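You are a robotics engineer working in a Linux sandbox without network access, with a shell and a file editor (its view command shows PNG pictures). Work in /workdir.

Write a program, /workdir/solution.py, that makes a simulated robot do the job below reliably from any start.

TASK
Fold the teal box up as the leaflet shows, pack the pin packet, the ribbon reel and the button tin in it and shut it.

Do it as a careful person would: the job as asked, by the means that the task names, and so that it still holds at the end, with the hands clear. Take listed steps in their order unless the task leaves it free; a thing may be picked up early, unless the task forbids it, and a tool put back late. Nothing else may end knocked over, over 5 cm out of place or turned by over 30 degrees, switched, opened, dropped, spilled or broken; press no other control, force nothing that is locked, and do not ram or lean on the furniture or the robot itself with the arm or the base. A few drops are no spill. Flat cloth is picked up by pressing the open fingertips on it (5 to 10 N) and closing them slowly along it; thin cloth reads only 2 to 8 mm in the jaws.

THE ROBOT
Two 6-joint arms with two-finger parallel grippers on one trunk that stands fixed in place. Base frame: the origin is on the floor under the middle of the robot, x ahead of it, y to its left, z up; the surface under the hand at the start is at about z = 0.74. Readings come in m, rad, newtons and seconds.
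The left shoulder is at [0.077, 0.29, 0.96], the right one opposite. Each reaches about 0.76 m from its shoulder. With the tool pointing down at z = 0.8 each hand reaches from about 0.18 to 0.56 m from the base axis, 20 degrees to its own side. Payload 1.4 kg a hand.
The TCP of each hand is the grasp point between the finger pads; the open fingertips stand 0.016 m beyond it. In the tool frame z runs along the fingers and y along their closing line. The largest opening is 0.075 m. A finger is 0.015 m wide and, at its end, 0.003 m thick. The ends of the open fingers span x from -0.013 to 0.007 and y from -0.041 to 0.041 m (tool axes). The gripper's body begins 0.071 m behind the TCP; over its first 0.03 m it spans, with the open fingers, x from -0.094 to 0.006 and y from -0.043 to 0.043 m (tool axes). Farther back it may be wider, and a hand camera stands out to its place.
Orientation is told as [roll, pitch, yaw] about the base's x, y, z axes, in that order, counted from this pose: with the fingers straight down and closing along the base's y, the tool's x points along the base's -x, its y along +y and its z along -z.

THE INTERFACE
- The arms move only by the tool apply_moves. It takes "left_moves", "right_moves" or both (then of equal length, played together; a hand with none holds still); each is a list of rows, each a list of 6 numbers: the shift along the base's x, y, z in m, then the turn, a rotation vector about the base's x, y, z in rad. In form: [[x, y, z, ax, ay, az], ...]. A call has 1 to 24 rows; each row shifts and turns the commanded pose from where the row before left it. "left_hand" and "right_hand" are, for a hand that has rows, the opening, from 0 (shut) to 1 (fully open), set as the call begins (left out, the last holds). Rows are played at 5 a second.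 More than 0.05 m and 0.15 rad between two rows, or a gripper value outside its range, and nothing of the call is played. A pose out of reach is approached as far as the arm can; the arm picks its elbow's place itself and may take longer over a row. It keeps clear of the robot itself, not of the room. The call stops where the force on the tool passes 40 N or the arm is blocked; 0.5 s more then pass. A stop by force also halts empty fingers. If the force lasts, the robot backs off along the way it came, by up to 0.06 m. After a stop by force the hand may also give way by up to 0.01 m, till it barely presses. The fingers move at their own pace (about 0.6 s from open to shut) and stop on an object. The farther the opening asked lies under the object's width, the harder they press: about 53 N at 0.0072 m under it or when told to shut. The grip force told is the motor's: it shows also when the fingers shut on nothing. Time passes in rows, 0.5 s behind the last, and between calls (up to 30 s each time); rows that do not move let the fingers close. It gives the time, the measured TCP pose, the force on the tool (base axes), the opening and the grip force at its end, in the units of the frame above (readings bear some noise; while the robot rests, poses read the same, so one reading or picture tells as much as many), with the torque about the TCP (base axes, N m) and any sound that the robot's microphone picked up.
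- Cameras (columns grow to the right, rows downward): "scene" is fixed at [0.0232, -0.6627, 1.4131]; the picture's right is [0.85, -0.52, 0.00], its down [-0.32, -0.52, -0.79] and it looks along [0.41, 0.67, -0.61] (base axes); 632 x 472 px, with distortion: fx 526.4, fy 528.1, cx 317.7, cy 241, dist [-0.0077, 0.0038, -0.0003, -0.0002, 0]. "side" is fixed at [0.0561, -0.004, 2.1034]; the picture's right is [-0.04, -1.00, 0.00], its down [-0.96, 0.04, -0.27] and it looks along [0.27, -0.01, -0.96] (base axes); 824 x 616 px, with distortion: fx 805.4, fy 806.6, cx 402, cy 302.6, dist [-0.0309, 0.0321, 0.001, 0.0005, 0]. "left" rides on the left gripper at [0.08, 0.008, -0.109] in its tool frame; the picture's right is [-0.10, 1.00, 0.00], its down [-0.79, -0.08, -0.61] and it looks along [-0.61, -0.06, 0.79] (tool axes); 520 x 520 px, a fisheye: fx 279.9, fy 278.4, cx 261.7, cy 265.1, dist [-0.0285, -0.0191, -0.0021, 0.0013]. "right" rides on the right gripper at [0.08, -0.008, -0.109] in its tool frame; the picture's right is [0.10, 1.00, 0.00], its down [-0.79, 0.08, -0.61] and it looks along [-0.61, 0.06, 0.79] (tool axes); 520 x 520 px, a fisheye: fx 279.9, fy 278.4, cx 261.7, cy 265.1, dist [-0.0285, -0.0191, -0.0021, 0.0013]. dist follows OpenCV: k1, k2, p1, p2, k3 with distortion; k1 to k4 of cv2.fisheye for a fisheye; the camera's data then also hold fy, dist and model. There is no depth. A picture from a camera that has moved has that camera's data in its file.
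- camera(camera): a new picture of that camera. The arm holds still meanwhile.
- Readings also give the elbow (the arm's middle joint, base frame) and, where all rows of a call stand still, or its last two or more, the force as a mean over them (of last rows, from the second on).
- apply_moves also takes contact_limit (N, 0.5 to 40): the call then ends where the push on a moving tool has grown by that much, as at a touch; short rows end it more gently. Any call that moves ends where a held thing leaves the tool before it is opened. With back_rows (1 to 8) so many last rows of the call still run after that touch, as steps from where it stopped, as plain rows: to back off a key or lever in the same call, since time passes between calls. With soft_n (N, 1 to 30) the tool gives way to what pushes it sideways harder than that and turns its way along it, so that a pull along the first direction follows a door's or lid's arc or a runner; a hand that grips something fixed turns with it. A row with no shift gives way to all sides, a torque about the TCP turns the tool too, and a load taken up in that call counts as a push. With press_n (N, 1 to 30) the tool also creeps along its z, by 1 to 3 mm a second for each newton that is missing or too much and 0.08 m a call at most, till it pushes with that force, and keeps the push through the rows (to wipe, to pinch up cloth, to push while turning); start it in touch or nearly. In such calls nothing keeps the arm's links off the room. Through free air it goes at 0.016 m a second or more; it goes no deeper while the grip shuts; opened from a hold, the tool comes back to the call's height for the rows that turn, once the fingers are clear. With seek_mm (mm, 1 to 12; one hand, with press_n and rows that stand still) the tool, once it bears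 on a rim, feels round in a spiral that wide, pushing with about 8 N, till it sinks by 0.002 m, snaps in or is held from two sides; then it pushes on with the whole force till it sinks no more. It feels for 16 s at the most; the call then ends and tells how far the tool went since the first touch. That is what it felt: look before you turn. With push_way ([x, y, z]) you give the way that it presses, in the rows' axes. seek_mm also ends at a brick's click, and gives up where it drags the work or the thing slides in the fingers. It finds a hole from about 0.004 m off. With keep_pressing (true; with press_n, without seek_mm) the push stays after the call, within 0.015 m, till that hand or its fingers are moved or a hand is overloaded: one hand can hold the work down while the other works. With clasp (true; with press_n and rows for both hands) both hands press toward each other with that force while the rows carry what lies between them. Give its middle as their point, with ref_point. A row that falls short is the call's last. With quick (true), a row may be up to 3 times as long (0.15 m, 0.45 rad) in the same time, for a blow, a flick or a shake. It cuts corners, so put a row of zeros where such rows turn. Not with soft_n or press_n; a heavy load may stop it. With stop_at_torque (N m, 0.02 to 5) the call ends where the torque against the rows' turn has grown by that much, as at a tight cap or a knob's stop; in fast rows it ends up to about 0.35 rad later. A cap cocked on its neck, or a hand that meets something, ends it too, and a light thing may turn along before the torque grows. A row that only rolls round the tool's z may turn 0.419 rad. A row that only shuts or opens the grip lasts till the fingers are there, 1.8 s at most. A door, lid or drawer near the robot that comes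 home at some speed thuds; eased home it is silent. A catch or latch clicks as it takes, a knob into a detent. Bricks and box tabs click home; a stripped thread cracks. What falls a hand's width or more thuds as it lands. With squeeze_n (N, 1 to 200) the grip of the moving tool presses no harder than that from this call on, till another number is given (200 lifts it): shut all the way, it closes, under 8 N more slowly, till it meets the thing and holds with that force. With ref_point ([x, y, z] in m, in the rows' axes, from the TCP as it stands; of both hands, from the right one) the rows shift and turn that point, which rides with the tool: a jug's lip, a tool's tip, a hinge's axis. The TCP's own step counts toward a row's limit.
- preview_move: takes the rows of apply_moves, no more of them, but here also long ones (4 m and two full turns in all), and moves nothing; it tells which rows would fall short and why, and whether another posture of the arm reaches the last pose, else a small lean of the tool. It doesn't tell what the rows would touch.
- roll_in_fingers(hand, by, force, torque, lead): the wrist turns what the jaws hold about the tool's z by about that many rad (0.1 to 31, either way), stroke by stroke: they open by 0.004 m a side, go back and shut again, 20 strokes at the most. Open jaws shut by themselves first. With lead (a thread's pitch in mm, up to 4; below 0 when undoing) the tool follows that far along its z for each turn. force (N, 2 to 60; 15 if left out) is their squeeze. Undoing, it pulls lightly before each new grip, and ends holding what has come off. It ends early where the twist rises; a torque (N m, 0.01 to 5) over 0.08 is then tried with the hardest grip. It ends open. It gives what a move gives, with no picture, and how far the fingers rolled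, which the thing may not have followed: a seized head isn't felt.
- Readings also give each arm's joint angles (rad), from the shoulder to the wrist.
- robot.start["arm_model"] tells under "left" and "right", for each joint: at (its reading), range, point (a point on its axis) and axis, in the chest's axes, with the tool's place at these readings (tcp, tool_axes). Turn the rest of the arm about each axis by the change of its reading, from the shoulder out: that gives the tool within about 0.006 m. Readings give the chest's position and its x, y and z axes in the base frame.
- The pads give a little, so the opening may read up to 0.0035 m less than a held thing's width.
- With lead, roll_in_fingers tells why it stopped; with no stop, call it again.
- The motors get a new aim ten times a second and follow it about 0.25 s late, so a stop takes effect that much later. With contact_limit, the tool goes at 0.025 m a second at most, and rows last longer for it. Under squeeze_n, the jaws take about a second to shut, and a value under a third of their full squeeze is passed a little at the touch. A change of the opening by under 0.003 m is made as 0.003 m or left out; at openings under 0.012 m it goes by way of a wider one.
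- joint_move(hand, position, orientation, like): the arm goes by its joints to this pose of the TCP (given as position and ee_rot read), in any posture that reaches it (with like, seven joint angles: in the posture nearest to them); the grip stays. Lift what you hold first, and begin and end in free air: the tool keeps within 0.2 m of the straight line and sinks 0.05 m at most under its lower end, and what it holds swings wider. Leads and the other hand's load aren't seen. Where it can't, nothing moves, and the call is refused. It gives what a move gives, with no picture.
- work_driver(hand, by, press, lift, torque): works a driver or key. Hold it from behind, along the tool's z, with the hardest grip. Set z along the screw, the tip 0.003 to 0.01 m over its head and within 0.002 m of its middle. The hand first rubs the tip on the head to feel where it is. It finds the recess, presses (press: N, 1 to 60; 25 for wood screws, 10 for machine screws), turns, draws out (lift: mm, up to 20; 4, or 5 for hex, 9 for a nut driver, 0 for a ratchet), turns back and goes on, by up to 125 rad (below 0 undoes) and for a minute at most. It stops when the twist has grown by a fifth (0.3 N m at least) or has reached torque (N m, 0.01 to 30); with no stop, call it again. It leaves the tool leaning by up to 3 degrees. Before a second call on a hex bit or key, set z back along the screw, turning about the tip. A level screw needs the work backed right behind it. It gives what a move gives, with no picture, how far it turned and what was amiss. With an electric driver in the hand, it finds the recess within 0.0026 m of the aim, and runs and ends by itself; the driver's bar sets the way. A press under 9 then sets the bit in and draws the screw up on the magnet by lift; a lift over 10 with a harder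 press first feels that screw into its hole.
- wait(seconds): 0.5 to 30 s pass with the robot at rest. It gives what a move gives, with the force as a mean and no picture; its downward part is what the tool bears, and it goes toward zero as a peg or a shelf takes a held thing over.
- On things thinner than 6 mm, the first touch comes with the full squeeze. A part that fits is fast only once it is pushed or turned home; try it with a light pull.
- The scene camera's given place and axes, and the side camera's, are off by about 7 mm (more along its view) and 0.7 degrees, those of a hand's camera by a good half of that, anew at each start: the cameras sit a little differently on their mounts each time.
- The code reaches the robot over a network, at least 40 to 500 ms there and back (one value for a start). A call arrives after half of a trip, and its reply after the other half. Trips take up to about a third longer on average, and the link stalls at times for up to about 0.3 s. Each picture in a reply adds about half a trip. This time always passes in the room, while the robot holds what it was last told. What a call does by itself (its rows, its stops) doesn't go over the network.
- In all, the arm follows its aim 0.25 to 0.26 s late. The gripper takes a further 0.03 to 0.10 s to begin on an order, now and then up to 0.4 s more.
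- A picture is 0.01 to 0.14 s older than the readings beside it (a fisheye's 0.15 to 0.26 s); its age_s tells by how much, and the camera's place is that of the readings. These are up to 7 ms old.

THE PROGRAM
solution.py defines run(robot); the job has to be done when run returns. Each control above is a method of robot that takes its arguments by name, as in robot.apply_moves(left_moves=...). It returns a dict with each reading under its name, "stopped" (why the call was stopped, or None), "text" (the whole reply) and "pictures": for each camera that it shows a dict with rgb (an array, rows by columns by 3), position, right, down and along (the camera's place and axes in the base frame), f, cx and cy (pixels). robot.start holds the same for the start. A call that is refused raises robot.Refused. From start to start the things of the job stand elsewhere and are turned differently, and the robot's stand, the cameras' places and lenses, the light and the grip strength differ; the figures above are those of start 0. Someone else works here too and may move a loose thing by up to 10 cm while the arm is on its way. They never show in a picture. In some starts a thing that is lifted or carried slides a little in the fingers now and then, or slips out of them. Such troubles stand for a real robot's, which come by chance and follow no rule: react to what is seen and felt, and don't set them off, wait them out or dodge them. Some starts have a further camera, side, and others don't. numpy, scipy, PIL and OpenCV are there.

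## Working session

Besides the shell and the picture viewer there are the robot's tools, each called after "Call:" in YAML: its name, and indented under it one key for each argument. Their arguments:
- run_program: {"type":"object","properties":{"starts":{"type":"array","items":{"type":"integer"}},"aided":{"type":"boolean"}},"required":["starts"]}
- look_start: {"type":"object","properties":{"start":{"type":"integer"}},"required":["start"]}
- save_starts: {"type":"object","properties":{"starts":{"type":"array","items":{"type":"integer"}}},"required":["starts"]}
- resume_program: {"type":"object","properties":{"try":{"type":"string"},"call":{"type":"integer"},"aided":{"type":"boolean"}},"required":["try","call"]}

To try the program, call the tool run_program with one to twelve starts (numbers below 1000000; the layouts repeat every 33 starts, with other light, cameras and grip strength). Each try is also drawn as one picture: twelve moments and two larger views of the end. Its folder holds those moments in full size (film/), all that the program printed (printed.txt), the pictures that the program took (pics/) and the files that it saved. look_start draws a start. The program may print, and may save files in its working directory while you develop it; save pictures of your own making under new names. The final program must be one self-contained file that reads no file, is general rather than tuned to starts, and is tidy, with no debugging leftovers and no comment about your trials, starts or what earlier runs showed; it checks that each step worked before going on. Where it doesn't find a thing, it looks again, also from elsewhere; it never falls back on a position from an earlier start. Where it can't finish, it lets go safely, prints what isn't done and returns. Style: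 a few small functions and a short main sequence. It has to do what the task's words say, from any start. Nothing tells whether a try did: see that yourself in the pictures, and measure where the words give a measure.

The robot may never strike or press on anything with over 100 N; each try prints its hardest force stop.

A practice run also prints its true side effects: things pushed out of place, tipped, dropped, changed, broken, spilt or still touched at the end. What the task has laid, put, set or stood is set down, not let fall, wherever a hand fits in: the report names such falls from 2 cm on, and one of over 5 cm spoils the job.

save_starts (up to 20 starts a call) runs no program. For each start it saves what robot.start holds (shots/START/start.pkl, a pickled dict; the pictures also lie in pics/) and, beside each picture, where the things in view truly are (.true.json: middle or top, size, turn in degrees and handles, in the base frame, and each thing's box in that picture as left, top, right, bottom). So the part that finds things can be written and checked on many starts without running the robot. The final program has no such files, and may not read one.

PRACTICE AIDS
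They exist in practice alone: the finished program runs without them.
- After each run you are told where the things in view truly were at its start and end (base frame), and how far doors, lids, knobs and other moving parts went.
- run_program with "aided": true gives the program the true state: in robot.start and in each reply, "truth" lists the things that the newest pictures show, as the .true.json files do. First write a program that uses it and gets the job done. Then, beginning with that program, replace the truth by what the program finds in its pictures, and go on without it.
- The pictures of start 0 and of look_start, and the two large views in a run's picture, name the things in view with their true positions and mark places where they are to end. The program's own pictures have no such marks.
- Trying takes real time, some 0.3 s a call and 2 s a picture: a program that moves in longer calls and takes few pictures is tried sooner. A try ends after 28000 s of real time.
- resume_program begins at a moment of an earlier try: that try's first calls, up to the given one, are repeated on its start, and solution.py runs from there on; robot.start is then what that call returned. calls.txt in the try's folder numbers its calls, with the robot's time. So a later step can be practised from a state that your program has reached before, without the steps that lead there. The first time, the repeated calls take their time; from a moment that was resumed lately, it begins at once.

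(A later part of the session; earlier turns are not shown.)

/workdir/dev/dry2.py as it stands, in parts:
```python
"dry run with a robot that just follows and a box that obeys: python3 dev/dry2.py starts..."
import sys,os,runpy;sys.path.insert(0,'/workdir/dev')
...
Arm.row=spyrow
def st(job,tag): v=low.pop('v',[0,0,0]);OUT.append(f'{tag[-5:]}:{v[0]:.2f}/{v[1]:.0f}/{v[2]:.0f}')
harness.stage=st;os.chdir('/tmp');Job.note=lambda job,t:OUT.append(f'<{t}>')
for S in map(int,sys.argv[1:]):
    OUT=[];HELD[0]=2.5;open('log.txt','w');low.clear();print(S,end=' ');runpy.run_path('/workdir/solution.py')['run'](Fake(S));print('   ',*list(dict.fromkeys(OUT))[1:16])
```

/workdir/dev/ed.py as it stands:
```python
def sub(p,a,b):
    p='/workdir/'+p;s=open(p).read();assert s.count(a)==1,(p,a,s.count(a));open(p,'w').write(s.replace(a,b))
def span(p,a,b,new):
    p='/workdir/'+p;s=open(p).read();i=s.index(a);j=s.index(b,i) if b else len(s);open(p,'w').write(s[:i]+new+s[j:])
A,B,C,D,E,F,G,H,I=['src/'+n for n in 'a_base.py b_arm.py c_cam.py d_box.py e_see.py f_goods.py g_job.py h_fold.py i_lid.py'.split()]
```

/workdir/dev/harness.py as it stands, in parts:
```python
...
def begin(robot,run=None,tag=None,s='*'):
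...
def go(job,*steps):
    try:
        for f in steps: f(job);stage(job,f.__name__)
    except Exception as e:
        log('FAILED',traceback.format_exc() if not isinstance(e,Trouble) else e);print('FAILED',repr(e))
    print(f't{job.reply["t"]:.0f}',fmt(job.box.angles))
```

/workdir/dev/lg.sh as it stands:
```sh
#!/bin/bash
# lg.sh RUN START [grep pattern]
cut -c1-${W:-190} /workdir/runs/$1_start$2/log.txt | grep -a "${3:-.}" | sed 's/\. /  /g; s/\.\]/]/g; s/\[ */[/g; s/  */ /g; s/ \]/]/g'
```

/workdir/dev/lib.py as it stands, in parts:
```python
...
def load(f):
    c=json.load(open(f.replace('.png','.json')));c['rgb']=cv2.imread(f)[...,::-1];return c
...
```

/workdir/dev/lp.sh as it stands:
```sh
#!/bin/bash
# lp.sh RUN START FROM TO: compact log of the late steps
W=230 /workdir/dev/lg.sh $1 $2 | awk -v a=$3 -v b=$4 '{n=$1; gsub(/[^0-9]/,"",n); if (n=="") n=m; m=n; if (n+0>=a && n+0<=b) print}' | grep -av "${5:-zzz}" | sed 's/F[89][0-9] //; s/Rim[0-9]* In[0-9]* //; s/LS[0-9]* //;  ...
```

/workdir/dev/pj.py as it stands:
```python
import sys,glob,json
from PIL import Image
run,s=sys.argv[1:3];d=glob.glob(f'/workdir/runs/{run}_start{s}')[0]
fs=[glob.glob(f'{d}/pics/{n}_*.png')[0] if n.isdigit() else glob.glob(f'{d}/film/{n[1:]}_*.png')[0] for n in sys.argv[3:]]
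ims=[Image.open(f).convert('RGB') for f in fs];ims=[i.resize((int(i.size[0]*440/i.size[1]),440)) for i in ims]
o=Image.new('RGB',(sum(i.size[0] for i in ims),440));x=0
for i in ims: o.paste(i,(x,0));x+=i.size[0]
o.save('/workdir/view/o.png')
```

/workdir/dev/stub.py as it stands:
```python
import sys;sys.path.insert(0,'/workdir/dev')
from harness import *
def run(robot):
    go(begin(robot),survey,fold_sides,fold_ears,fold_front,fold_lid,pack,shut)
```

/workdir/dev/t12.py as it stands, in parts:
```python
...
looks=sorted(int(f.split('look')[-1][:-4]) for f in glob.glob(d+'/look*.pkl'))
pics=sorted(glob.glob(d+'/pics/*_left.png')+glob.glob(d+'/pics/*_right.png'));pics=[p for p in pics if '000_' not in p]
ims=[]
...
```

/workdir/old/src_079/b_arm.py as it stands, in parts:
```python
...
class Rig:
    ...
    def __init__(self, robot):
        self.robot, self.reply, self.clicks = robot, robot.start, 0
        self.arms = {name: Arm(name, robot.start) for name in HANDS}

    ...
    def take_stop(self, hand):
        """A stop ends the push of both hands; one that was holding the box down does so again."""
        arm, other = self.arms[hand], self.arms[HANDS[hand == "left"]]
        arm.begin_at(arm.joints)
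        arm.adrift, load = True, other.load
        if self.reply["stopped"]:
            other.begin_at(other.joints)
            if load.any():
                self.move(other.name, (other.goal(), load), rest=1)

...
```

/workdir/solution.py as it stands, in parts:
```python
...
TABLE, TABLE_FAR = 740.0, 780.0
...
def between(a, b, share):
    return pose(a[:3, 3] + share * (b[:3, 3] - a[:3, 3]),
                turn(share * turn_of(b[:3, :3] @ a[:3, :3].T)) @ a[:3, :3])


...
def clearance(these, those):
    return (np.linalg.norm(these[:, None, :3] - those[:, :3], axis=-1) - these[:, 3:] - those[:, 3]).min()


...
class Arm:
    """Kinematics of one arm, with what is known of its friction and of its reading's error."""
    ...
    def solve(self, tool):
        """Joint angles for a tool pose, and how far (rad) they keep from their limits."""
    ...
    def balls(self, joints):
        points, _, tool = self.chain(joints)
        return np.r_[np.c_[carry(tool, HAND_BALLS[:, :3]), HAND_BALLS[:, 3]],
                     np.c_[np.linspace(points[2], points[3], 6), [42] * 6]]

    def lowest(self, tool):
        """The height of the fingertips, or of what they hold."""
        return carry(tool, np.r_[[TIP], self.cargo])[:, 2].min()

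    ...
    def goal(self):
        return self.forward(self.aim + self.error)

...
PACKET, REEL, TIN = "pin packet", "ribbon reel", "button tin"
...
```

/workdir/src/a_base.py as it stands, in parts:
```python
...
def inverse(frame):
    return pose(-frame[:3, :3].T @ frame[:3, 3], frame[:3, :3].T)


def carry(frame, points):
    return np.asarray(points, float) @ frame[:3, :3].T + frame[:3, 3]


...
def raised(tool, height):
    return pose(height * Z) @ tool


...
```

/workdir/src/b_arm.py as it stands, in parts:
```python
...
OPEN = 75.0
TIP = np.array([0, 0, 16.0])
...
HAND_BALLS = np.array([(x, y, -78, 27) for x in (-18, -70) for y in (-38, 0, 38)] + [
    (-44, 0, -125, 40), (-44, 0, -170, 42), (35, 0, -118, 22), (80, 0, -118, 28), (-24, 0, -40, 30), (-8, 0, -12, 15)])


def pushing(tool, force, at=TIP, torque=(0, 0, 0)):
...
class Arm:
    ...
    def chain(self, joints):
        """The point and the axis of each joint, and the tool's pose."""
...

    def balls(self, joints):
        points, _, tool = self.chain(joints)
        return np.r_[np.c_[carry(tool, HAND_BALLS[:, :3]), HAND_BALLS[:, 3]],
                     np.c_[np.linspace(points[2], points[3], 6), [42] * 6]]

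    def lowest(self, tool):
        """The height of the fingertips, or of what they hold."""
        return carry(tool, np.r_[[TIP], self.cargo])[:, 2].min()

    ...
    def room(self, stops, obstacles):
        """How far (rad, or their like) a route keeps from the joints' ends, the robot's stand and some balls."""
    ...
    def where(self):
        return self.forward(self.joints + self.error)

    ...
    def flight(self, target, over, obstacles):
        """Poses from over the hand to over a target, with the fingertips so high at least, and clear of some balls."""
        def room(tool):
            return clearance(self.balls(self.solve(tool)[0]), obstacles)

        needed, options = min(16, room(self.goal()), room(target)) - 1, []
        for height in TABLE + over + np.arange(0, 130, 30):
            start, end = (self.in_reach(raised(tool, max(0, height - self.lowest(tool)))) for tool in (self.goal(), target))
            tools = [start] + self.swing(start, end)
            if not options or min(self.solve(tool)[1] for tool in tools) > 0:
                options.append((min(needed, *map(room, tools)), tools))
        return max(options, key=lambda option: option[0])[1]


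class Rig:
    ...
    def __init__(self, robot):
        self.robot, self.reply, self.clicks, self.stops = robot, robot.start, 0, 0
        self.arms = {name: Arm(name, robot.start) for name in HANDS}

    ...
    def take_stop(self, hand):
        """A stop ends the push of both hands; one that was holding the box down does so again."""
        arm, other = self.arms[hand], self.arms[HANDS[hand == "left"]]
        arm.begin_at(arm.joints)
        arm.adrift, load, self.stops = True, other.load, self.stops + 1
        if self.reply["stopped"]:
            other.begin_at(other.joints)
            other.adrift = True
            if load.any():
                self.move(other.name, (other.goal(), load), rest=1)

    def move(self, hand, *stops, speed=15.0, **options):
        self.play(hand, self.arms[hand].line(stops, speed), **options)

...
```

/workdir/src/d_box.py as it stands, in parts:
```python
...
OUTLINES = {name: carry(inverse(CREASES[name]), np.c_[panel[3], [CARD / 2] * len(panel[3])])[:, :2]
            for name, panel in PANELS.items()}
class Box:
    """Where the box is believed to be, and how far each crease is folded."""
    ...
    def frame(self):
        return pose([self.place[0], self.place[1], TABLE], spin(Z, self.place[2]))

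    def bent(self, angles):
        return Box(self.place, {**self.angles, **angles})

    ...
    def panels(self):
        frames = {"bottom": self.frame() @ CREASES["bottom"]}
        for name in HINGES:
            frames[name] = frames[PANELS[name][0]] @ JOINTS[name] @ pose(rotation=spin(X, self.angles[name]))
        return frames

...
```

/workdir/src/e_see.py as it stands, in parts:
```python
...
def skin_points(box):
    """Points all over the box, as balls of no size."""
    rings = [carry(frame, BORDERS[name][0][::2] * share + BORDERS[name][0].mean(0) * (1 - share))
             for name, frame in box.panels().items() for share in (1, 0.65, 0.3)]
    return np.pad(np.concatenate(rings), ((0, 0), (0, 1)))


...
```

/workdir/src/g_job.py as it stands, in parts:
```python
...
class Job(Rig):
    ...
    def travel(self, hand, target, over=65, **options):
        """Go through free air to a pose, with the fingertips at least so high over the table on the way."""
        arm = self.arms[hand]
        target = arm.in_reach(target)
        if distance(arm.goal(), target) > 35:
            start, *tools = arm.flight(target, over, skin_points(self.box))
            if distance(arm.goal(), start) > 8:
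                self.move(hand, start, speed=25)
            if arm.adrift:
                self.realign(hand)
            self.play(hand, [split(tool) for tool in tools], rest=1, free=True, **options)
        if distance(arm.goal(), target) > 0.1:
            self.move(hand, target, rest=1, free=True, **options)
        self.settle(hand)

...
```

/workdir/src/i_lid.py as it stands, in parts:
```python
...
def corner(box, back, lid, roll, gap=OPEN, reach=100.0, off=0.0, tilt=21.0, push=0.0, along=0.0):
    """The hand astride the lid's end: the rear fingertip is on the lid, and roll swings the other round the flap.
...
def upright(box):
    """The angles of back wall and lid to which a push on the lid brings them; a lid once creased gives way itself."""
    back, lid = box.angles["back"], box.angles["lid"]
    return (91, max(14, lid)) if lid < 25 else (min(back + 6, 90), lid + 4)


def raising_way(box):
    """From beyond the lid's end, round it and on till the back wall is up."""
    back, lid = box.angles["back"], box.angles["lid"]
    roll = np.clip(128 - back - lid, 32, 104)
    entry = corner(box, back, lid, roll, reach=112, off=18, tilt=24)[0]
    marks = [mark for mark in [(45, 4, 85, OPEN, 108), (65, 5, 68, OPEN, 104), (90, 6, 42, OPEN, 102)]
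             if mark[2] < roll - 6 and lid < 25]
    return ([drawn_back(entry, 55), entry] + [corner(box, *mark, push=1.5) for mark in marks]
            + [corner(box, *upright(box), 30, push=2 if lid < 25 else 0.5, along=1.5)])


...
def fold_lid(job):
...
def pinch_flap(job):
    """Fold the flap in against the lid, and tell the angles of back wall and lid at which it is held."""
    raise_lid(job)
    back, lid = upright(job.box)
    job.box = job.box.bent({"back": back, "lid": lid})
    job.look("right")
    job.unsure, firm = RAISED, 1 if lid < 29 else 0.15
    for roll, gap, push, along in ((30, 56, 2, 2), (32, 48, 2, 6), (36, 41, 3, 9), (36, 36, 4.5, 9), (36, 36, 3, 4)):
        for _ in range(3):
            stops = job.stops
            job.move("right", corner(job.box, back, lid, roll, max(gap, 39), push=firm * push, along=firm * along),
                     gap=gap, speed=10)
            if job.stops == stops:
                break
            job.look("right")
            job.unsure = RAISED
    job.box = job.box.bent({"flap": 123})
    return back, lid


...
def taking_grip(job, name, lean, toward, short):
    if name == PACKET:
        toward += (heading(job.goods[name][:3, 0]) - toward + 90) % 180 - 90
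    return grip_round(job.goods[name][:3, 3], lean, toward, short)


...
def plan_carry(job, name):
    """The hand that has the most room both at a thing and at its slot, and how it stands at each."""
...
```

View /workdir/view/o.png

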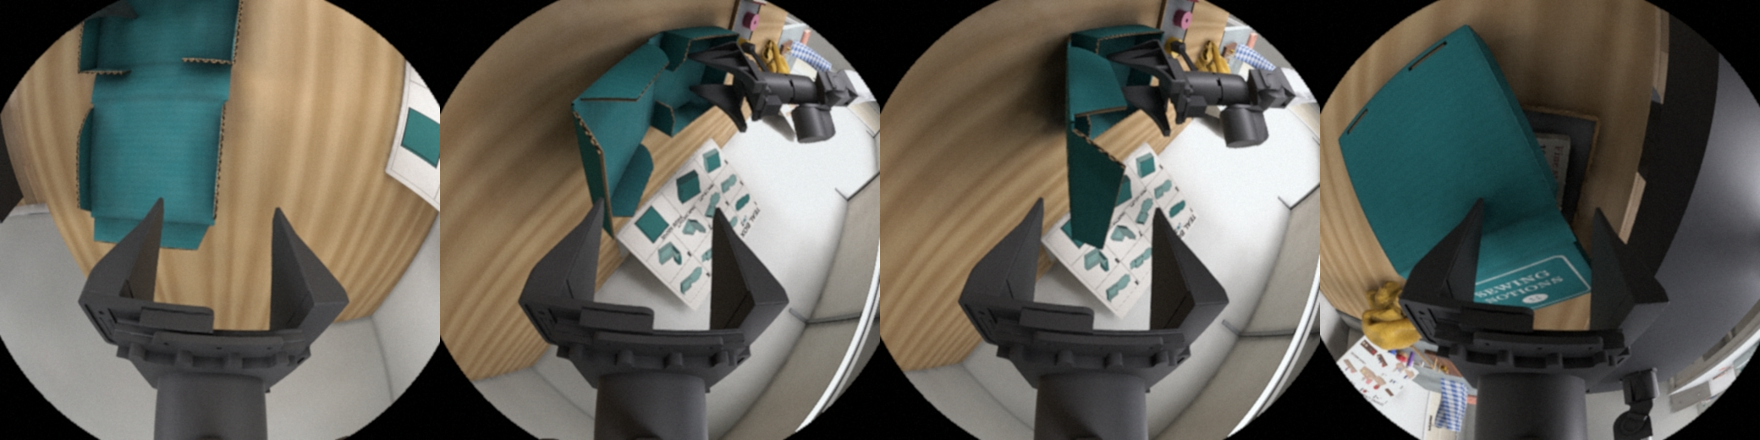

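```bash
cd /workdir/dev; cp stub.py ../solution.py; grep -n -A14 "^def skin_points" ../src/*.py | cut -d- -f3- | cut -c1-150; python3 - <<'E'
from ed import *
sub('dev/dry2.py',"def st(job,tag)","""_fl=Arm.flight
def fl(a,target,over,obs):
    out=_fl(a,target,over,obs);r=lambda T:clearance(a.balls(a.solve(T)[0]),obs)
    fine=[between(p,q,k) for p,q in zip([a.goal()]+out,out+[target]) for k in (0.33,0.66,1)]
    c=min(map(r,fine));fr=sys._getframe(2)
    while fr.f_code.co_name in('hover','park','lookout'): fr=fr.f_back
    if c<float(os.environ.get('CL',6)): OUT.append(f'[{a.name[0]} {fr.f_code.co_name} {r(a.goal()):.0f}>{c:.0f}>{r(target):.0f} h{a.lowest(out[0])-TABLE:.0f}]')
    return out
Arm.flight=fl
def st(job,tag)""")
sub('dev/dry2.py',"[1:16])","[1:30])")
sub('dev/dry2.py',"'/workdir/solution.py'","'/workdir/dev/stub.py'")
E
(timeout 570 python3 dry2.py 15 2 9 16 21 | grep -v "^t\|^[0-9]* t" & timeout 570 python3 dry2.py 0 19 25 30 3 | grep -v "^t\|^[0-9]* t"; wait) | sed 's/[a-z_]*:[-0-9.]*\/[-0-9]*\/[-0-9]*/|/g'
```

```text
../src/e_see.py:40:def skin_points(box):
    """Points all over the box, as balls of no size."""
    rings = [carry(frame, BORDERS[name][0][::2] * share + BORDERS[name][0].mean(0) * (1 - share))
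             for name, frame in box.panels().items() for share in (1, 0.65, 0.3)]
    return np.pad(np.concatenate(rings), ((0, 0), (0, 1)))


def first_hit(frames, eye, rays):
    """How near the box is first met along each ray (1 at the ray's end, 0 for never), and whether it is teal there."""
    nearness, teal = np.zeros(rays.shape[:-1]), np.zeros(rays.shape[:-1], bool)
    for name, frame in frames.items():
        normals, offsets, faces = SOLIDS[name]
        outside = normals @ carry(inverse(frame), eye) - offsets
        crossings, toward = np.inner((-normals / outside[:, None]) @ frame[:3, :3].T, rays), outside > 0
        entry = crossings[toward].min(0)
    | | | | r0>0/90 r0>0/-90 | |
    | | | | l28>28/-90 r14>14/-90 r14>14/90 | |
    | | | | l28>28/-90 r7>7/90 r0>0/-90 | |
    | | | | r0>0/90 r21>21/90 | |
    | | | | r14>14/90 r28>28/-70 l35>35/-70 | |
    | | | | l14>28/-90 r21>21/-90 r14>14/90 | |
    | | | | l28>28/-90 l47>47/-90 l35>35/-90 | |
    | | | | r53>42/90 [r over_slot 70>-5>-5 h70] l53>47/-90 [r pick_up -1>1>101 h155] l47>42/-110 | |
    | | | | l42>42/-90 l47>47/-90 l35>35/-90 | |
    | | | | l28>28/-90 l47>47/-90 l35>35/-90 | |
```

```bash
cd /workdir; dev/lp.sh 079 15 600 634 | cut -c1-125; cd dev; cat > fl.py <<'E'
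from lib import *
import pickle
class J(Job):
    def __init__(s,d):
        s.loose,s.boxed=d.pop('goods'),{};s.__dict__.update(d)
        for a in s.arms.values(): a.cargo=np.zeros((0,3))
d,n=pickle.load(open('/workdir/runs/079_start15/fold_lid.pkl','rb'))
job=J(d)
hand,take,put=plan_carry(job,PACKET);print(hand,take,put)
arm=job.arms[hand];grip=taking_grip(job,PACKET,*take)
true=job.box.bent({'back':45,'lid':2,'flap':64})
fl=arm.flight(raised(grip,85),100,skin_points(job.box))
for t in [arm.goal()]+fl:
    B=arm.balls(arm.solve(t)[0]);k=np.argmin([clearance(b[None],skin_points(true)) for b in B])
    print(arm.solve(t)[0].round(2).tolist(),carry(inverse(job.box.frame())@t,TIP).round(),clearance(B,skin_points(job.box)).round(),clearance(B,skin_points(true)).round(),k)
E
python3 fl.py
```

```text
L600 t1125 r s0.90 [407 -205 -187] d[2.3 1.7 0.3] B21 Lid2 Fl61 | /90
 m601 raise_lid r [23 244 102] [1 -1 0] g75 f[-0 -1 1] [405 -207 173] Fl64 
 m603 raise_lid r [3 26 162] [3 1 -6] g75 f[0 2 1] [405 -207 173] B91 Lid15 Fl64 
 m605 set_back_wall r [23 210 166] [1 1 -1] g75 f[1 -2 -0] [406 -207 174] B45 Fl64 
L606 t1144 r s0.69 [408 -204 -187] d[1.8 2.6 -0.7] B49 Lid-2 Fl39 | Fl39/64 /90 B49/45
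mark fold_lid: call 606 t1144
 m607 let_go l [-5 2 4] [-3 2 4] g75 f[1 -2 1] [406 -207 174] B45 Fl64 
 m608 let_go l [9 -14 8] [2 0 -10] g75 f[-1 3 -1] [401 -195 177] B43 Fl64 
 m609 let_go l [9 -16 58] [2 -1 -5] g75 f[1 -1 0] [401 -195 177] Fl64 
 m610 let_go l [11 -18 54] [3 -3 -4] g75 f[-1 1 1] [401 -195 177] Fl64 
 m611 let_go l [23 -34 59] [6 -3 -16] g75 f[-2 2 -0] [401 -195 177] Lid2 Fl64 
 m612 let_go l [18 -30 116] [1 0 -5] g75 f[0 -1 0] [401 -195 177] Lid2 Fl64 
 TROUBLE the pin packet has moved
 m625 pick_up r [187 -200 37] [-0 1 1] g64 f[0 -0 0] [404 -148 177] B43 
 m626 pick_up r [188 -200 11] [0 0 1] g64 f[-1 -0 3] [404 -148 177] B43 
 m627 pick_up r [192 -198 11] [5 2 1] g41 f[0 0 5] [404 -148 177] B43 
 m628 put_in r [189 -201 61] [2 -1 -3] g41 f[-1 -0 -1] [404 -148 177] B43 
L633 t1191 r s0.64 [411 -140 -182] d[7.3 8.2 1.2] B49 Lid-2 Fl39 LW114 | B49/43 Lid-2/3 LW114/90 Fl39/64
right (0, np.float64(-43.31258849006889), 0) (0, 90, 0)
[-0.79, 0.47, 1.76, 1.13, -0.95, -0.57] [ 23. 210. 168.] 17.0 29.0 11
[-0.79, 0.44, 1.71, 1.21, -0.95, -0.57] [ 23. 210. 190.] 29.0 41.0 11
[-0.67, 0.43, 1.68, 1.24, -0.89, -0.57] [ 18. 180. 190.] 18.0 26.0 11
[-0.54, 0.43, 1.65, 1.25, -0.83, -0.56] [ 16. 150. 190.] 28.0 31.0 11
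[-0.42, 0.43, 1.62, 1.27, -0.76, -0.55] [ 16. 121. 190.] 33.0 41.0 0
[-0.3, 0.43, 1.59, 1.29, -0.7, -0.55] [ 19.  92. 190.] 43.0 45.0 0
[-0.18, 0.43, 1.56, 1.3, -0.64, -0.54] [ 23.  64. 190.] 66.0 64.0 0
[-0.06, 0.43, 1.53, 1.31, -0.57, -0.53] [ 30.  36. 190.] 97.0 92.0 0
[0.07, 0.43, 1.51, 1.32, -0.51, -0.53] [ 38.  10. 190.] 120.0 119.0 9
[0.19, 0.43, 1.49, 1.33, -0.45, -0.52] [ 49. -16. 190.] 141.0 139.0 9
[0.31, 0.43, 1.47, 1.33, -0.38, -0.51] [ 61. -42. 190.] 159.0 159.0 11
[0.43, 0.44, 1.45, 1.33, -0.32, -0.51] [ 75. -67. 190.] 157.0 157.0 11
[0.56, 0.44, 1.44, 1.33, -0.25, -0.5] [ 92. -90. 190.] 159.0 159.0 11
[0.68, 0.44, 1.42, 1.32, -0.19, -0.49] [ 110. -113.  190.] 165.0 165.0 11
[0.8, 0.44, 1.42, 1.31, -0.13, -0.49] [ 130. -135.  190.] 177.0 177.0 11
[0.92, 0.45, 1.41, 1.3, -0.06, -0.48] [ 153. -156.  190.] 193.0 193.0 11
[1.04, 0.45, 1.41, 1.28, -0.0, -0.47] [ 177. -175.  190.] 213.0 213.0 11
```

```bash
cd /workdir; ls runs/080_start52/pics | grep png | awk -F_ '$1>570 && $1<670' | tr '\n' ' ' | sed 's/_left.png/l/g; s/_right.png/r/g'; echo; awk '$1>548 && $1<610 {printf "%s:%s:%s ", $1,$2,substr($4,1,3)}' runs/080_start52/calls.txt
```

```text
577l 583l 596l 602l 605l 612r 615r 619r 625r 630r 651r 654r 657r 666r 669r 
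549:1088.6:app 550:1089.6:app 551:1089.7:cam 552:1092.8:app 553:1095.6:app 554:1096.6:app 555:1097.6:app 556:1098.6:app 557:1098.7:cam 558:1101.0:app 559:1106.1:app 560:1106.2:cam 561:1111.5:app 562:1113.0:app 563:1115.0:app 564:1115.1:cam 565:1116.8:app 566:1118.0:app 567:1119.5:app 568:1120.9:app 569:1122.4:app 570:1122.5:cam 571:1124.4:app 572:1126.0:app 573:1127.4:app 574:1128.8:app 575:1128.9:cam 576:1130.7:app 577:1131.7:app 578:1132.7:app 579:1133.9:app 580:1134.9:app 581:1136.0:joi 582:1140.8:app 583:1144.7:app 584:1145.7:app 585:1147.3:app 586:1148.9:app 587:1150.3:app 588:1152.8:app 589:1156.0:app 590:1156.9:joi 591:1159.1:app 592:1160.2:app 593:1161.2:app 594:1162.2:app 595:1162.2:cam 596:1169.8:app 597:1170.8:app 598:1171.0:cam 599:1175.2:app 600:1178.0:app 601:1178.1:cam 602:1183.2:app 603:1184.5:app 604:1185.7:app 605:1186.5:app 606:1187.3:app 607:1188.1:app 608:1188.9:app 609:1189.9:app 
```

```bash
cd /workdir; python3 dev/pj.py 080 52 615 619 625 630; cp view/o.png view/o1.png; python3 dev/pj.py 080 52 651 654 657 666
```

```text
(no output)
```

View /workdir/view/o1.png

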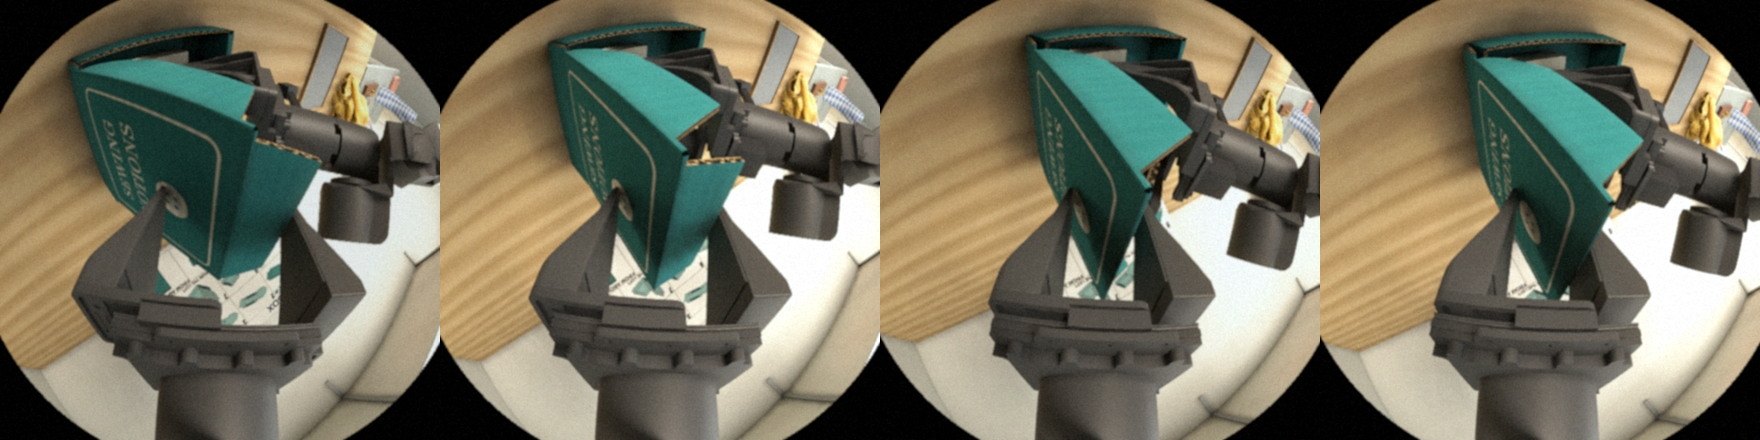

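```bash
cd /workdir; for d in runs/0{6[4-9],7[0-8]}_*; do echo "$d $(date -r $d/printed.txt +%H:%M) $(head -1 $d/calls.txt | cut -c1-60) | $(grep -a -o 'begin(robot[^)]*)' $d/solution.py | head -1) $(grep -a -m1 -o '^ *[mL\[][0-9]*' $d/log.txt) $(grep -ac . $d/calls.txt)"; done | cut -c1-150
```

```text
runs/064_start26 18:28 1 5.2 s apply_moves |   201
runs/065_start26 18:32 1 5.2 s apply_moves |   205
runs/066_start26 18:34 1 5.2 s apply_moves |   205
runs/067_start12 18:39 1 2.6 s apply_moves |   40
runs/068_start0 19:04 1 1.8 s apply_moves | begin(robot)  7
runs/068_start17 19:04 1 2.7 s apply_moves | begin(robot)  8
runs/068_start26 19:04 1 1.8 s apply_moves | begin(robot)  7
runs/069_start0 19:11 1 1.7 s apply_moves | begin(robot) L6 101
runs/070_start0 19:23 1 1.7 s apply_moves | begin(robot) L8 196
runs/070_start17 19:19 1 2.7 s apply_moves | begin(robot) L7 124
runs/070_start26 19:19 1 1.9 s apply_moves | begin(robot) L7 122
runs/071_start0 19:49 1 1.7 s apply_moves | begin(robot) L7 323
runs/071_start17 19:49 1 2.6 s apply_moves | begin(robot) L8 294
runs/071_start26 19:50 1 1.7 s apply_moves | begin(robot) L7 308
runs/072_start26 20:12 1 1.9 s apply_moves | begin(robot) L7 319
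runs/072_start9 20:05 1 2.0 s apply_moves | begin(robot) L6 157
runs/073_start12 20:33 1 2.2 s apply_moves | begin(robot) L6 105
runs/073_start20 20:46 1 2.1 s apply_moves | begin(robot) L5 306
runs/073_start25 20:30 1 2.2 s apply_moves | begin(robot) L5 26
runs/073_start26 20:52 1 1.9 s apply_moves | begin(robot) L7 467
runs/073_start3 20:35 1 1.7 s apply_moves | begin(robot) L8 163
runs/074_start20 21:38 1 2.1 s apply_moves | begin(robot,73,'fold_ears',20) L264 332
runs/075_start20 22:02 1 2.1 s apply_moves | begin(robot,73,'fold_ears',20) L264 483
runs/076_start20 22:20 1 2.1 s apply_moves | begin(robot,73,'fold_ears',20) L248 356
runs/077_start20 22:26 1 2.1 s apply_moves | begin(robot,73,'fold_ears',20) L248 319
runs/078_start1 23:12 1 1.8 s apply_moves | begin(robot) L7 749
runs/078_start17 22:59 1 2.7 s apply_moves | begin(robot) L7 442
runs/078_start25 23:04 1 2.2 s apply_moves | begin(robot) L5 476
runs/078_start30 22:59 1 1.7 s apply_moves | begin(robot) L7 450
runs/078_start4 22:49 1 1.8 s apply_moves | begin(robot) L7 193
runs/078_start9 23:01 1 2.0 s apply_moves | begin(robot) L7 437grep: runs/064_start26/log.txt: No such file or directory
grep: runs/065_start26/log.txt: No such file or directory
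grep: runs/066_start26/log.txt: No such file or directory
grep: runs/067_start12/log.txt: No such file or directory
```

```bash
cd /workdir/dev; python3 - <<'E'
from ed import *
sub(B,'''(80, 0, -118, 28), (-24, 0, -40, 30), (-8, 0, -12, 15)])
''','''(80, 0, -118, 28), (-24, 0, -40, 30), (-8, 0, -12, 15)])
FINGER_BALLS = np.array([(x, y, z, radius) for y in (-40, 40) for x, z, radius in ((-3, 7, 9), (-7, -12, 14), (-16, -38, 19))])
''')
sub(B,'''    def balls(self, joints):
        points, _, tool = self.chain(joints)
        return np.r_[np.c_[carry(tool, HAND_BALLS[:, :3]), HAND_BALLS[:, 3]],
                     np.c_[np.linspace(points[2], points[3], 6), [42] * 6]]
''','''    def balls(self, joints, hand=HAND_BALLS):
        points, _, tool = self.chain(joints)
        return np.r_[np.c_[carry(tool, hand[:, :3]), hand[:, 3]], np.c_[np.linspace(points[2], points[3], 6), [42] * 6]]
''')
sub(B,'''        """The height of the fingertips, or of what they hold."""
        return carry(tool, np.r_[[TIP], self.cargo])[:, 2].min()''','''        """The height of the open fingertips, or of what they hold."""
        return carry(tool, np.r_[TIP + np.outer((-0.5, 0.5), OPEN * Y), self.cargo])[:, 2].min()''')
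sub(B,'''            return clearance(self.balls(self.solve(tool)[0]), obstacles)

        needed, options = min(16, room(self.goal()), room(target)) - 1, []
''','''            return clearance(self.balls(self.solve(tool)[0], np.r_[HAND_BALLS, FINGER_BALLS]), obstacles)

        options = []
''')
sub(B,"options.append((min(needed, *map(room, tools)), tools))","options.append((min(10, *map(room, tools)), tools))")
sub(B,"np.arange(0, 130, 30)","np.arange(0, 190, 25)")
sub(G,'''            start, *tools = arm.flight(target, over, skin_points(self.box))
''','''            skin = skin_points(self.box)
            skin[:, 3] = 0.09 * (skin[:, 2] - TABLE)
            start, *tools = arm.flight(target, over, skin)
''')
sub(B,"self.robot, self.reply, self.clicks, self.stops = robot, robot.start, 0, 0","self.robot, self.reply, self.clicks = robot, robot.start, 0")
sub(B,"arm.adrift, load, self.stops = True, other.load, self.stops + 1","arm.adrift, load = True, other.load")
span(I,"    for roll, gap, push, along in ((30, 56","    job.box = job.box.bent({\"flap\": 123})",'''    for roll, gap, push, along in ((23, 60, 2, 2), (28, 52, 2, 4), (33, 46, 2, 7), (36, 41, 3, 9), (36, 36, 4.5, 9), (36, 36, 3, 4)):
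        job.move("right", corner(job.box, back, lid, roll, max(gap, 39), push=firm * push, along=firm * along),
                 gap=gap, speed=10, slips=0)
''')
sub(I,"[corner(box, *upright(box), 30, push","[corner(box, *upright(box), 22, push")
sub('dev/dry2.py',"r=lambda T:clearance(a.balls(a.solve(T)[0]),obs)","r=lambda T:clearance(a.balls(a.solve(T)[0],np.r_[HAND_BALLS,FINGER_BALLS]),obs)")
sub('dev/dry2.py',"zip([a.goal()]+out,out+[target])","zip(out,out[1:])")
E
(timeout 570 python3 dry2.py 15 2 9 | grep -v "^t" & timeout 570 python3 dry2.py 0 19 25 | grep -v "^t"; wait) | sed 's/[a-z_]*:[-0-9.]*\/[-0-9]*\/[-0-9]*/|/g; s/F89.*//'
```

```text
15 t929 
    | | | | r0>0/90 r0>0/-90 | |
2 t928 
    | | | | l28>28/-90 r14>14/-90 r14>14/90 | |
9 t924 
    | | | | l28>28/-90 r7>7/90 r0>0/-90 | |
0 t933 
    | | | | l14>28/-90 r21>21/-90 r14>14/90 | |
19 t943 
    | | | | l28>28/-90 l47>47/-90 l35>35/-90 | |
25 t920 
    | | | | r53>42/90 l53>47/-90 l47>42/-110 | |
```

```bash
cd /workdir; cat > solution.py <<'E'
import sys;sys.path.insert(0,'/workdir/dev')
from harness import *
def run(robot):
    go(begin(robot,79,'job628',19),shut)
E
```

```text
(no output)
```

Call:
resume_program:
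  try: "runs/079_start19"
  call: 628
  aided: true

```text
start 19: the program ran to its end; ended at 1370 s after 118 calls; force stops 2, the hardest at 40 N; side effects: none; picture: runs/081_start19/film.png
truly, at the start (base frame, m): teal box middle [0.33, -0.127, 0.741], turned 172.0 degrees; pin packet middle [0.487, 0.228, 0.756], turned -93.0 degrees; teal box inside top [0.33, -0.128, 0.743], turned 172.0 degrees; ribbon reel middle [0.412, 0.232, 0.756], turned 84.0 degrees; button tin middle [0.337, 0.249, 0.756], turned -104.0 degrees; teal box right front ear middle [0.242, -0.013, 0.741], turned to -0.0 degrees (shut 90.0, open 0.0); teal box front wall middle [0.344, -0.029, 0.741], turned to -0.0 degrees (shut 90.0, open 0.0); teal box wall top middle [0.347, -0.005, 0.741], turned to -0.0 degrees (shut 90.0, open 0.0); teal box right side middle [0.228, -0.112, 0.741], turned to 0.0 degrees (shut 90.0, open 0.0); teal box inner wall middle [0.351, 0.02, 0.741], turned to 0.0 degrees (shut 90.0, open 0.0); goods tray middle [0.412, 0.236, 0.745], turned -96.0 degrees; teal box left front ear middle [0.446, -0.042, 0.741], turned to -0.0 degrees (shut 90.0, open 0.0); teal box right back ear middle [0.214, -0.209, 0.741], turned to 0.0 degrees (shut 90.0, open 0.0); teal box left side middle [0.432, -0.141, 0.741], turned to 0.0 degrees (shut 90.0, open 0.0); teal box back wall middle [0.316, -0.224, 0.741], turned to -0.0 degrees (shut 90.0, open 0.0); teal box left back ear middle [0.418, -0.238, 0.741], turned to 0.0 degrees (shut 90.0, open 0.0)
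truly, at the end (base frame, m): teal box middle [0.416, -0.074, 0.741], turned 178.0 degrees; pin packet middle [0.367, -0.064, 0.753], turned 85.0 degrees; teal box inside top [0.416, -0.076, 0.743], turned 178.0 degrees; ribbon reel middle [0.451, -0.091, 0.753], turned -64.0 degrees; button tin middle [0.446, -0.043, 0.753], turned 102.0 degrees; teal box lid flap middle [0.412, -0.199, 0.902], turned to 85.6 degrees (shut 90.0, open 0.0); teal box right lid wing middle [0.336, -0.185, 0.833], turned to 94.4 degrees (shut 90.0, open 0.0); teal box lid middle [0.411, -0.203, 0.827], turned to 59.6 degrees (shut 90.0, open 0.0); teal box right back ear middle [0.356, -0.147, 0.763], turned to 85.6 degrees (shut 90.0, open 0.0); teal box left lid wing middle [0.487, -0.19, 0.833], turned to 98.3 degrees (shut 90.0, open 0.0); teal box right side middle [0.334, -0.071, 0.763], turned to 89.5 degrees (shut 90.0, open 0.0); teal box back wall middle [0.413, -0.171, 0.749], turned to 20.5 degrees (shut 90.0, open 0.0); teal box left back ear middle [0.471, -0.148, 0.763], turned to 91.7 degrees (shut 90.0, open 0.0); goods tray middle [0.412, 0.237, 0.745], turned -96.0 degrees; teal box right front ear middle [0.364, 0.002, 0.763], turned to 89.5 degrees (shut 90.0, open 0.0); teal box wall top middle [0.419, 0.0, 0.785], turned to 86.4 degrees (shut 90.0, open 0.0)
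truly, parts that move: teal box right front ear turns from 90 (shut) to 0 (open) degrees: -0 at the start, -8.9 to 154.8 on the way, 89.5 at the end; teal box front wall turns from 90 (shut) to 0 (open) degrees: -0 at the start, -0.1 to 90.7 on the way, 89.3 at the end; teal box wall top turns from 90 (shut) to 0 (open) degrees: -0 at the start, -0 to 87 on the way, 86.4 at the end; teal box right side turns from 90 (shut) to 0 (open) degrees: 0 at the start, 0 to 138.6 on the way, 89.5 at the end; teal box inner wall turns from 90 (shut) to 0 (open) degrees: 0 at the start, 0 to 110.7 on the way, 92.6 at the end; teal box left front ear turns from 90 (shut) to 0 (open) degrees: -0 at the start, -26.8 to 155.8 on the way, 89.5 at the end; teal box right back ear turns from 90 (shut) to 0 (open) degrees: 0 at the start, -8.9 to 146.2 on the way, 85.6 at the end; teal box left side turns from 90 (shut) to 0 (open) degrees: 0 at the start, 0 to 147.6 on the way, 89.6 at the end
FAILED Trouble('the lid does not stay shut')
t1370 F91 Rim80 In99 B27 Lid50 Fl98 LS88 LF93 LB91 LW91 RS91 RF92 RB86 RW76
```

```bash
cd /workdir; dev/lp.sh 081 19 620 700 | sed 's/ |.*//' | cut -c1-120
```

```text
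[629] stops so far: 1, the hardest at 40 N
L632 t1160 r s0.85 [405 -171 -181] d[4.8 6.7 0.2] B39 Lid4 Fl57
 m633 raise_lid r [24 219 149] [2 -2 -2] g75 f[-0 -0 1] [400 -178 179] Fl60 
 m634 raise_lid r [7 35 167] [7 6 -5] g75 f[4 6 8] [400 -178 179] B91 Lid11 Fl58 
L635 t1167 r s0.86 [405 -171 -181] d[5.1 7 0.3] B91 Lid14 Fl60
 m636 pinch_flap r [4 35 160] [4 2 -5] g60 f[3 -1 1] [406 -162 177] B90 Lid6 Fl92 
 m637 pinch_flap r [3 33 161] [3 -0 1] g52 f[0 -1 1] [406 -162 177] B90 Lid9 Fl97 
 m638 pinch_flap r [3 35 154] [3 0 -3] g47 f[-1 -1 3] [406 -162 177] B90 Lid10 Fl119 
 m639 pinch_flap r [6 42 144] [6 6 -10] g41 f[-2 0 2] [406 -162 177] B87 Lid9 Fl137 
 m640 pinch_flap r [6 43 144] [6 7 -10] g36 f[1 1 9] [406 -162 177] B91 Lid4 Fl143 
 m641 pinch_flap r [6 42 145] [6 6 -9] g36 f[2 2 6] [406 -162 177] B91 Lid4 Fl143 
 m642 let_go l [-0 -14 25] [-3 2 4] g75 f[3 -1 2] [406 -162 177] B91 Lid4 Fl143 
 m643 let_go l [-2 -18 44] [-4 -2 -2] g75 f[1 -1 -0] [406 -162 177] B91 Lid3 Fl143 
 m644 let_go l [-6 -17 98] [-8 -0 7] g75 f[0 1 -0] [406 -162 177] Lid3 Fl143 
 m650 tuck_in r [-2 -44 71] [-2 -5 15] g36 f[1 -2 6] [412 -152 176] Lid73 Fl142 
 m651 insist r [2 -43 68] [2 -4 11] g40 f[-1 -1 4] [409 -157 177] Lid75 Fl136 
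 m652 insist r [2 -40 70] [2 3 10] g45 f[-1 -4 8] [408 -160 177] Lid75 Fl131 
 m653 insist r [1 -44 70] [1 3 8] g53 f[-0 -2 9] [408 -161 177] Lid76 Fl120 
 m654 insist r [1 -53 54] [1 -0 -8] g60 f[-2 -1 0] [408 -161 177] Lid89 Fl90 
 m655 tuck_in r [2 -54 44] [2 -1 -5] g60 f[-1 -0 19] [408 -161 177] Lid92 Fl88 
 m656 tuck_in r [2 -58 210] [2 -5 1] g75 f[2 1 -1] [409 -160 177] Lid54 Fl86 
L661 t1213 r s0.88 [415 -157 -183] d[5.8 2.7 0.2] B49 Lid56 Fl87
L663 t1222 r s0.93 [416 -151 -183] d[6.5 8.7 0.4] B49 Lid56 Fl86
 m664 raise_lid r [24 102 209] [2 -1 -1] g75 f[0 0 1] [409 -160 177] B52 Lid54 Fl86 
 m665 raise_lid r [5 38 149] [5 4 -5] g75 f[0 1 1] [409 -160 177] B57 Lid59 Fl86 
L666 t1227 r s0.87 [416 -150 -182] d[6.6 9.5 0.7] B54 Lid61 Fl85
 m667 pinch_flap r [1 40 149] [1 1 1] g60 f[2 -0 -0] [409 -160 177] B58 Lid59 Fl86 
 m668 pinch_flap r [0 40 146] [0 -1 2] g52 f[0 1 -1] [409 -160 177] B58 Lid59 Fl86 
 m669 pinch_flap r [0 42 144] [0 0 4] g46 f[-0 1 0] [409 -159 177] B53 Lid65 Fl93 
 m670 pinch_flap r [0 43 142] [0 -0 4] g41 f[-1 -0 0] [409 -159 177] B48 Lid71 Fl96 
 m671 pinch_flap r [-0 45 142] [-0 1 5] g36 f[-2 -0 1] [409 -159 177] B46 Lid72 Fl100 
 m672 pinch_flap r [-0 45 142] [-0 1 5] g36 f[-1 -2 1] [409 -159 177] B46 Lid72 Fl100 
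 m673 tuck_in r [-1 -18 81] [-1 21 25] g36 f[2 4 7] [414 -89 -179] B51 Lid71 Fl89 
 m674 insist r [-2 -19 81] [-2 21 24] g39 f[-2 0 9] [414 -89 -179] B51 Lid71 Fl87 
 m675 insist r [-1 -18 79] [-1 24 20] g46 f[-2 1 10] [414 -89 -179] B46 Lid74 Fl86 
 m676 insist r [1 -18 78] [1 29 16] g52 f[-2 3 11] [413 -84 180] B37 Lid78 Fl87 
 m677 insist r [0 -22 77] [0 30 14] g61 f[-2 4 12] [414 -79 179] B32 Lid82 Fl87 
 m678 tuck_in r [3 -18 68] [3 35 19] g61 f[1 5 32] [414 -78 179] B27 Lid85 Fl87 
[679] stopped in row 2 (right hand): the force on the tool passed its limit at 40 N (the readings are from after the sto
 m679 tuck_in r [0 -24 53] [0 0 0] g75 f[-0 -0 4] [416 -74 178] Lid115 Fl93 LW107 RW105
 TROUBLE a move was cut short: stopped in row 2 (right hand): the force on the tool passed its limit at 40 N (the readin
 m680 let_go r [0 -24 53] [0 0 0] g75 f[-0 0 3] [416 -74 178] Lid115 Fl93 LW107 RW105
 m681 let_go r [-1 -23 76] [-1 1 -1] g75 f[0 0 0] [416 -74 178] B27 Lid85 Fl86 LW102 
 m682 let_go r [0 -22 121] [0 2 -2] g75 f[1 -0 -0] [416 -74 178] B30 Lid70 Fl86 
L683 t1254 r s0.15 [416 -150 -182] d[-0.4 -76.5 -0.3] B88 Lid92 Fl87
L688 t1261 r s0.23 [416 -150 -182] d[0.6 -76.5 0.7] B88 Lid92 Fl87
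L692 t1268 r s0.24 [416 -150 -182] d[0.6 -76.5 0.7] B88 Lid92 Fl87
L695 t1275 r s0.24 [416 -150 -182] d[0.6 -76.5 0.7] B88 Lid92 Fl87
L698 t1280 r s0.09 [416 -150 -182] d[0.6 -76.5 0.7] B88 Lid92 Fl87
```

```bash
cd /workdir/dev; cat > bl.py <<'E'
from lib import *
import pickle
for s,n in ((2,661),(7,569),(15,744),(19,631),(25,583)):
    d,_=pickle.load(open(f'/workdir/runs/079_start{s}/job{n}.pkl','rb'))
    a=d['arms']['left'];T=inverse(d['box'].frame())@a.where()
    print(s,'z',(T[:3,2]*100).round(),'y',(T[:3,1]*100).round(),'tip',carry(T,TIP).round(),'corners',*[carry(T,np.array([-94,y,z])).round() for y in (-43,43) for z in (-71,)])
b=Box((0,0,0)).bent({'back':91,'lid':17,'flap':60,'left wing':90,'right wing':90});P=b.panels()
print([(carry(P[k],np.c_[OUTLINES[k],np.zeros(len(OUTLINES[k]))])-TABLE*Z).round().tolist() for k in ('flap','left wing')])
E
python3 bl.py; python3 pj.py 081 19 $(ls ../runs/081_start19/pics | grep png | grep -v ^000 | head -2 | cut -d_ -f1) f01 f02; ls ../runs/081_start19/film
```

```text
2 z [  1.  70. -72.] y [-100.    1.   -1.] tip [  8. -19.  22.] corners [ 50. -13. 151.] [-36. -12. 150.]
7 z [  1.  70. -72.] y [-100.    1.   -1.] tip [  7. -17.  23.] corners [ 49. -10. 152.] [-37. -10. 151.]
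15 z [ -5.  70. -72.] y [-100.   -8.   -1.] tip [ 10. -19.  22.] corners [ 51.  -9. 151.] [-35. -16. 150.]
19 z [  1.  70. -72.] y [-100.    0.   -1.] tip [  6. -16.  21.] corners [ 48.  -9. 150.] [-38.  -9. 148.]
25 z [  1.  71. -71.] y [-100.   -0.   -1.] tip [  8. -15.  23.] corners [ 50. -10. 152.] [-36. -10. 151.]
[[[73.0, 32.0, 180.0], [60.0, -3.0, 188.0], [-60.0, -3.0, 188.0], [-73.0, 32.0, 180.0]], [[-77.0, 33.0, 175.0], [-77.0, 4.0, 152.0], [-77.0, 28.0, 78.0], [-77.0, 41.0, 65.0], [-77.0, 51.0, 58.0], [-77.0, 64.0, 51.0], [-77.0, 74.0, 50.0]]]
00_0s.png
01_44s.png
02_95s.png
03_147s.png
04_207s.png
05_301s.png
06_486s.png
07_671s.png
08_832s.png
09_978s.png
10_1204s.png
11_1370s.png
```

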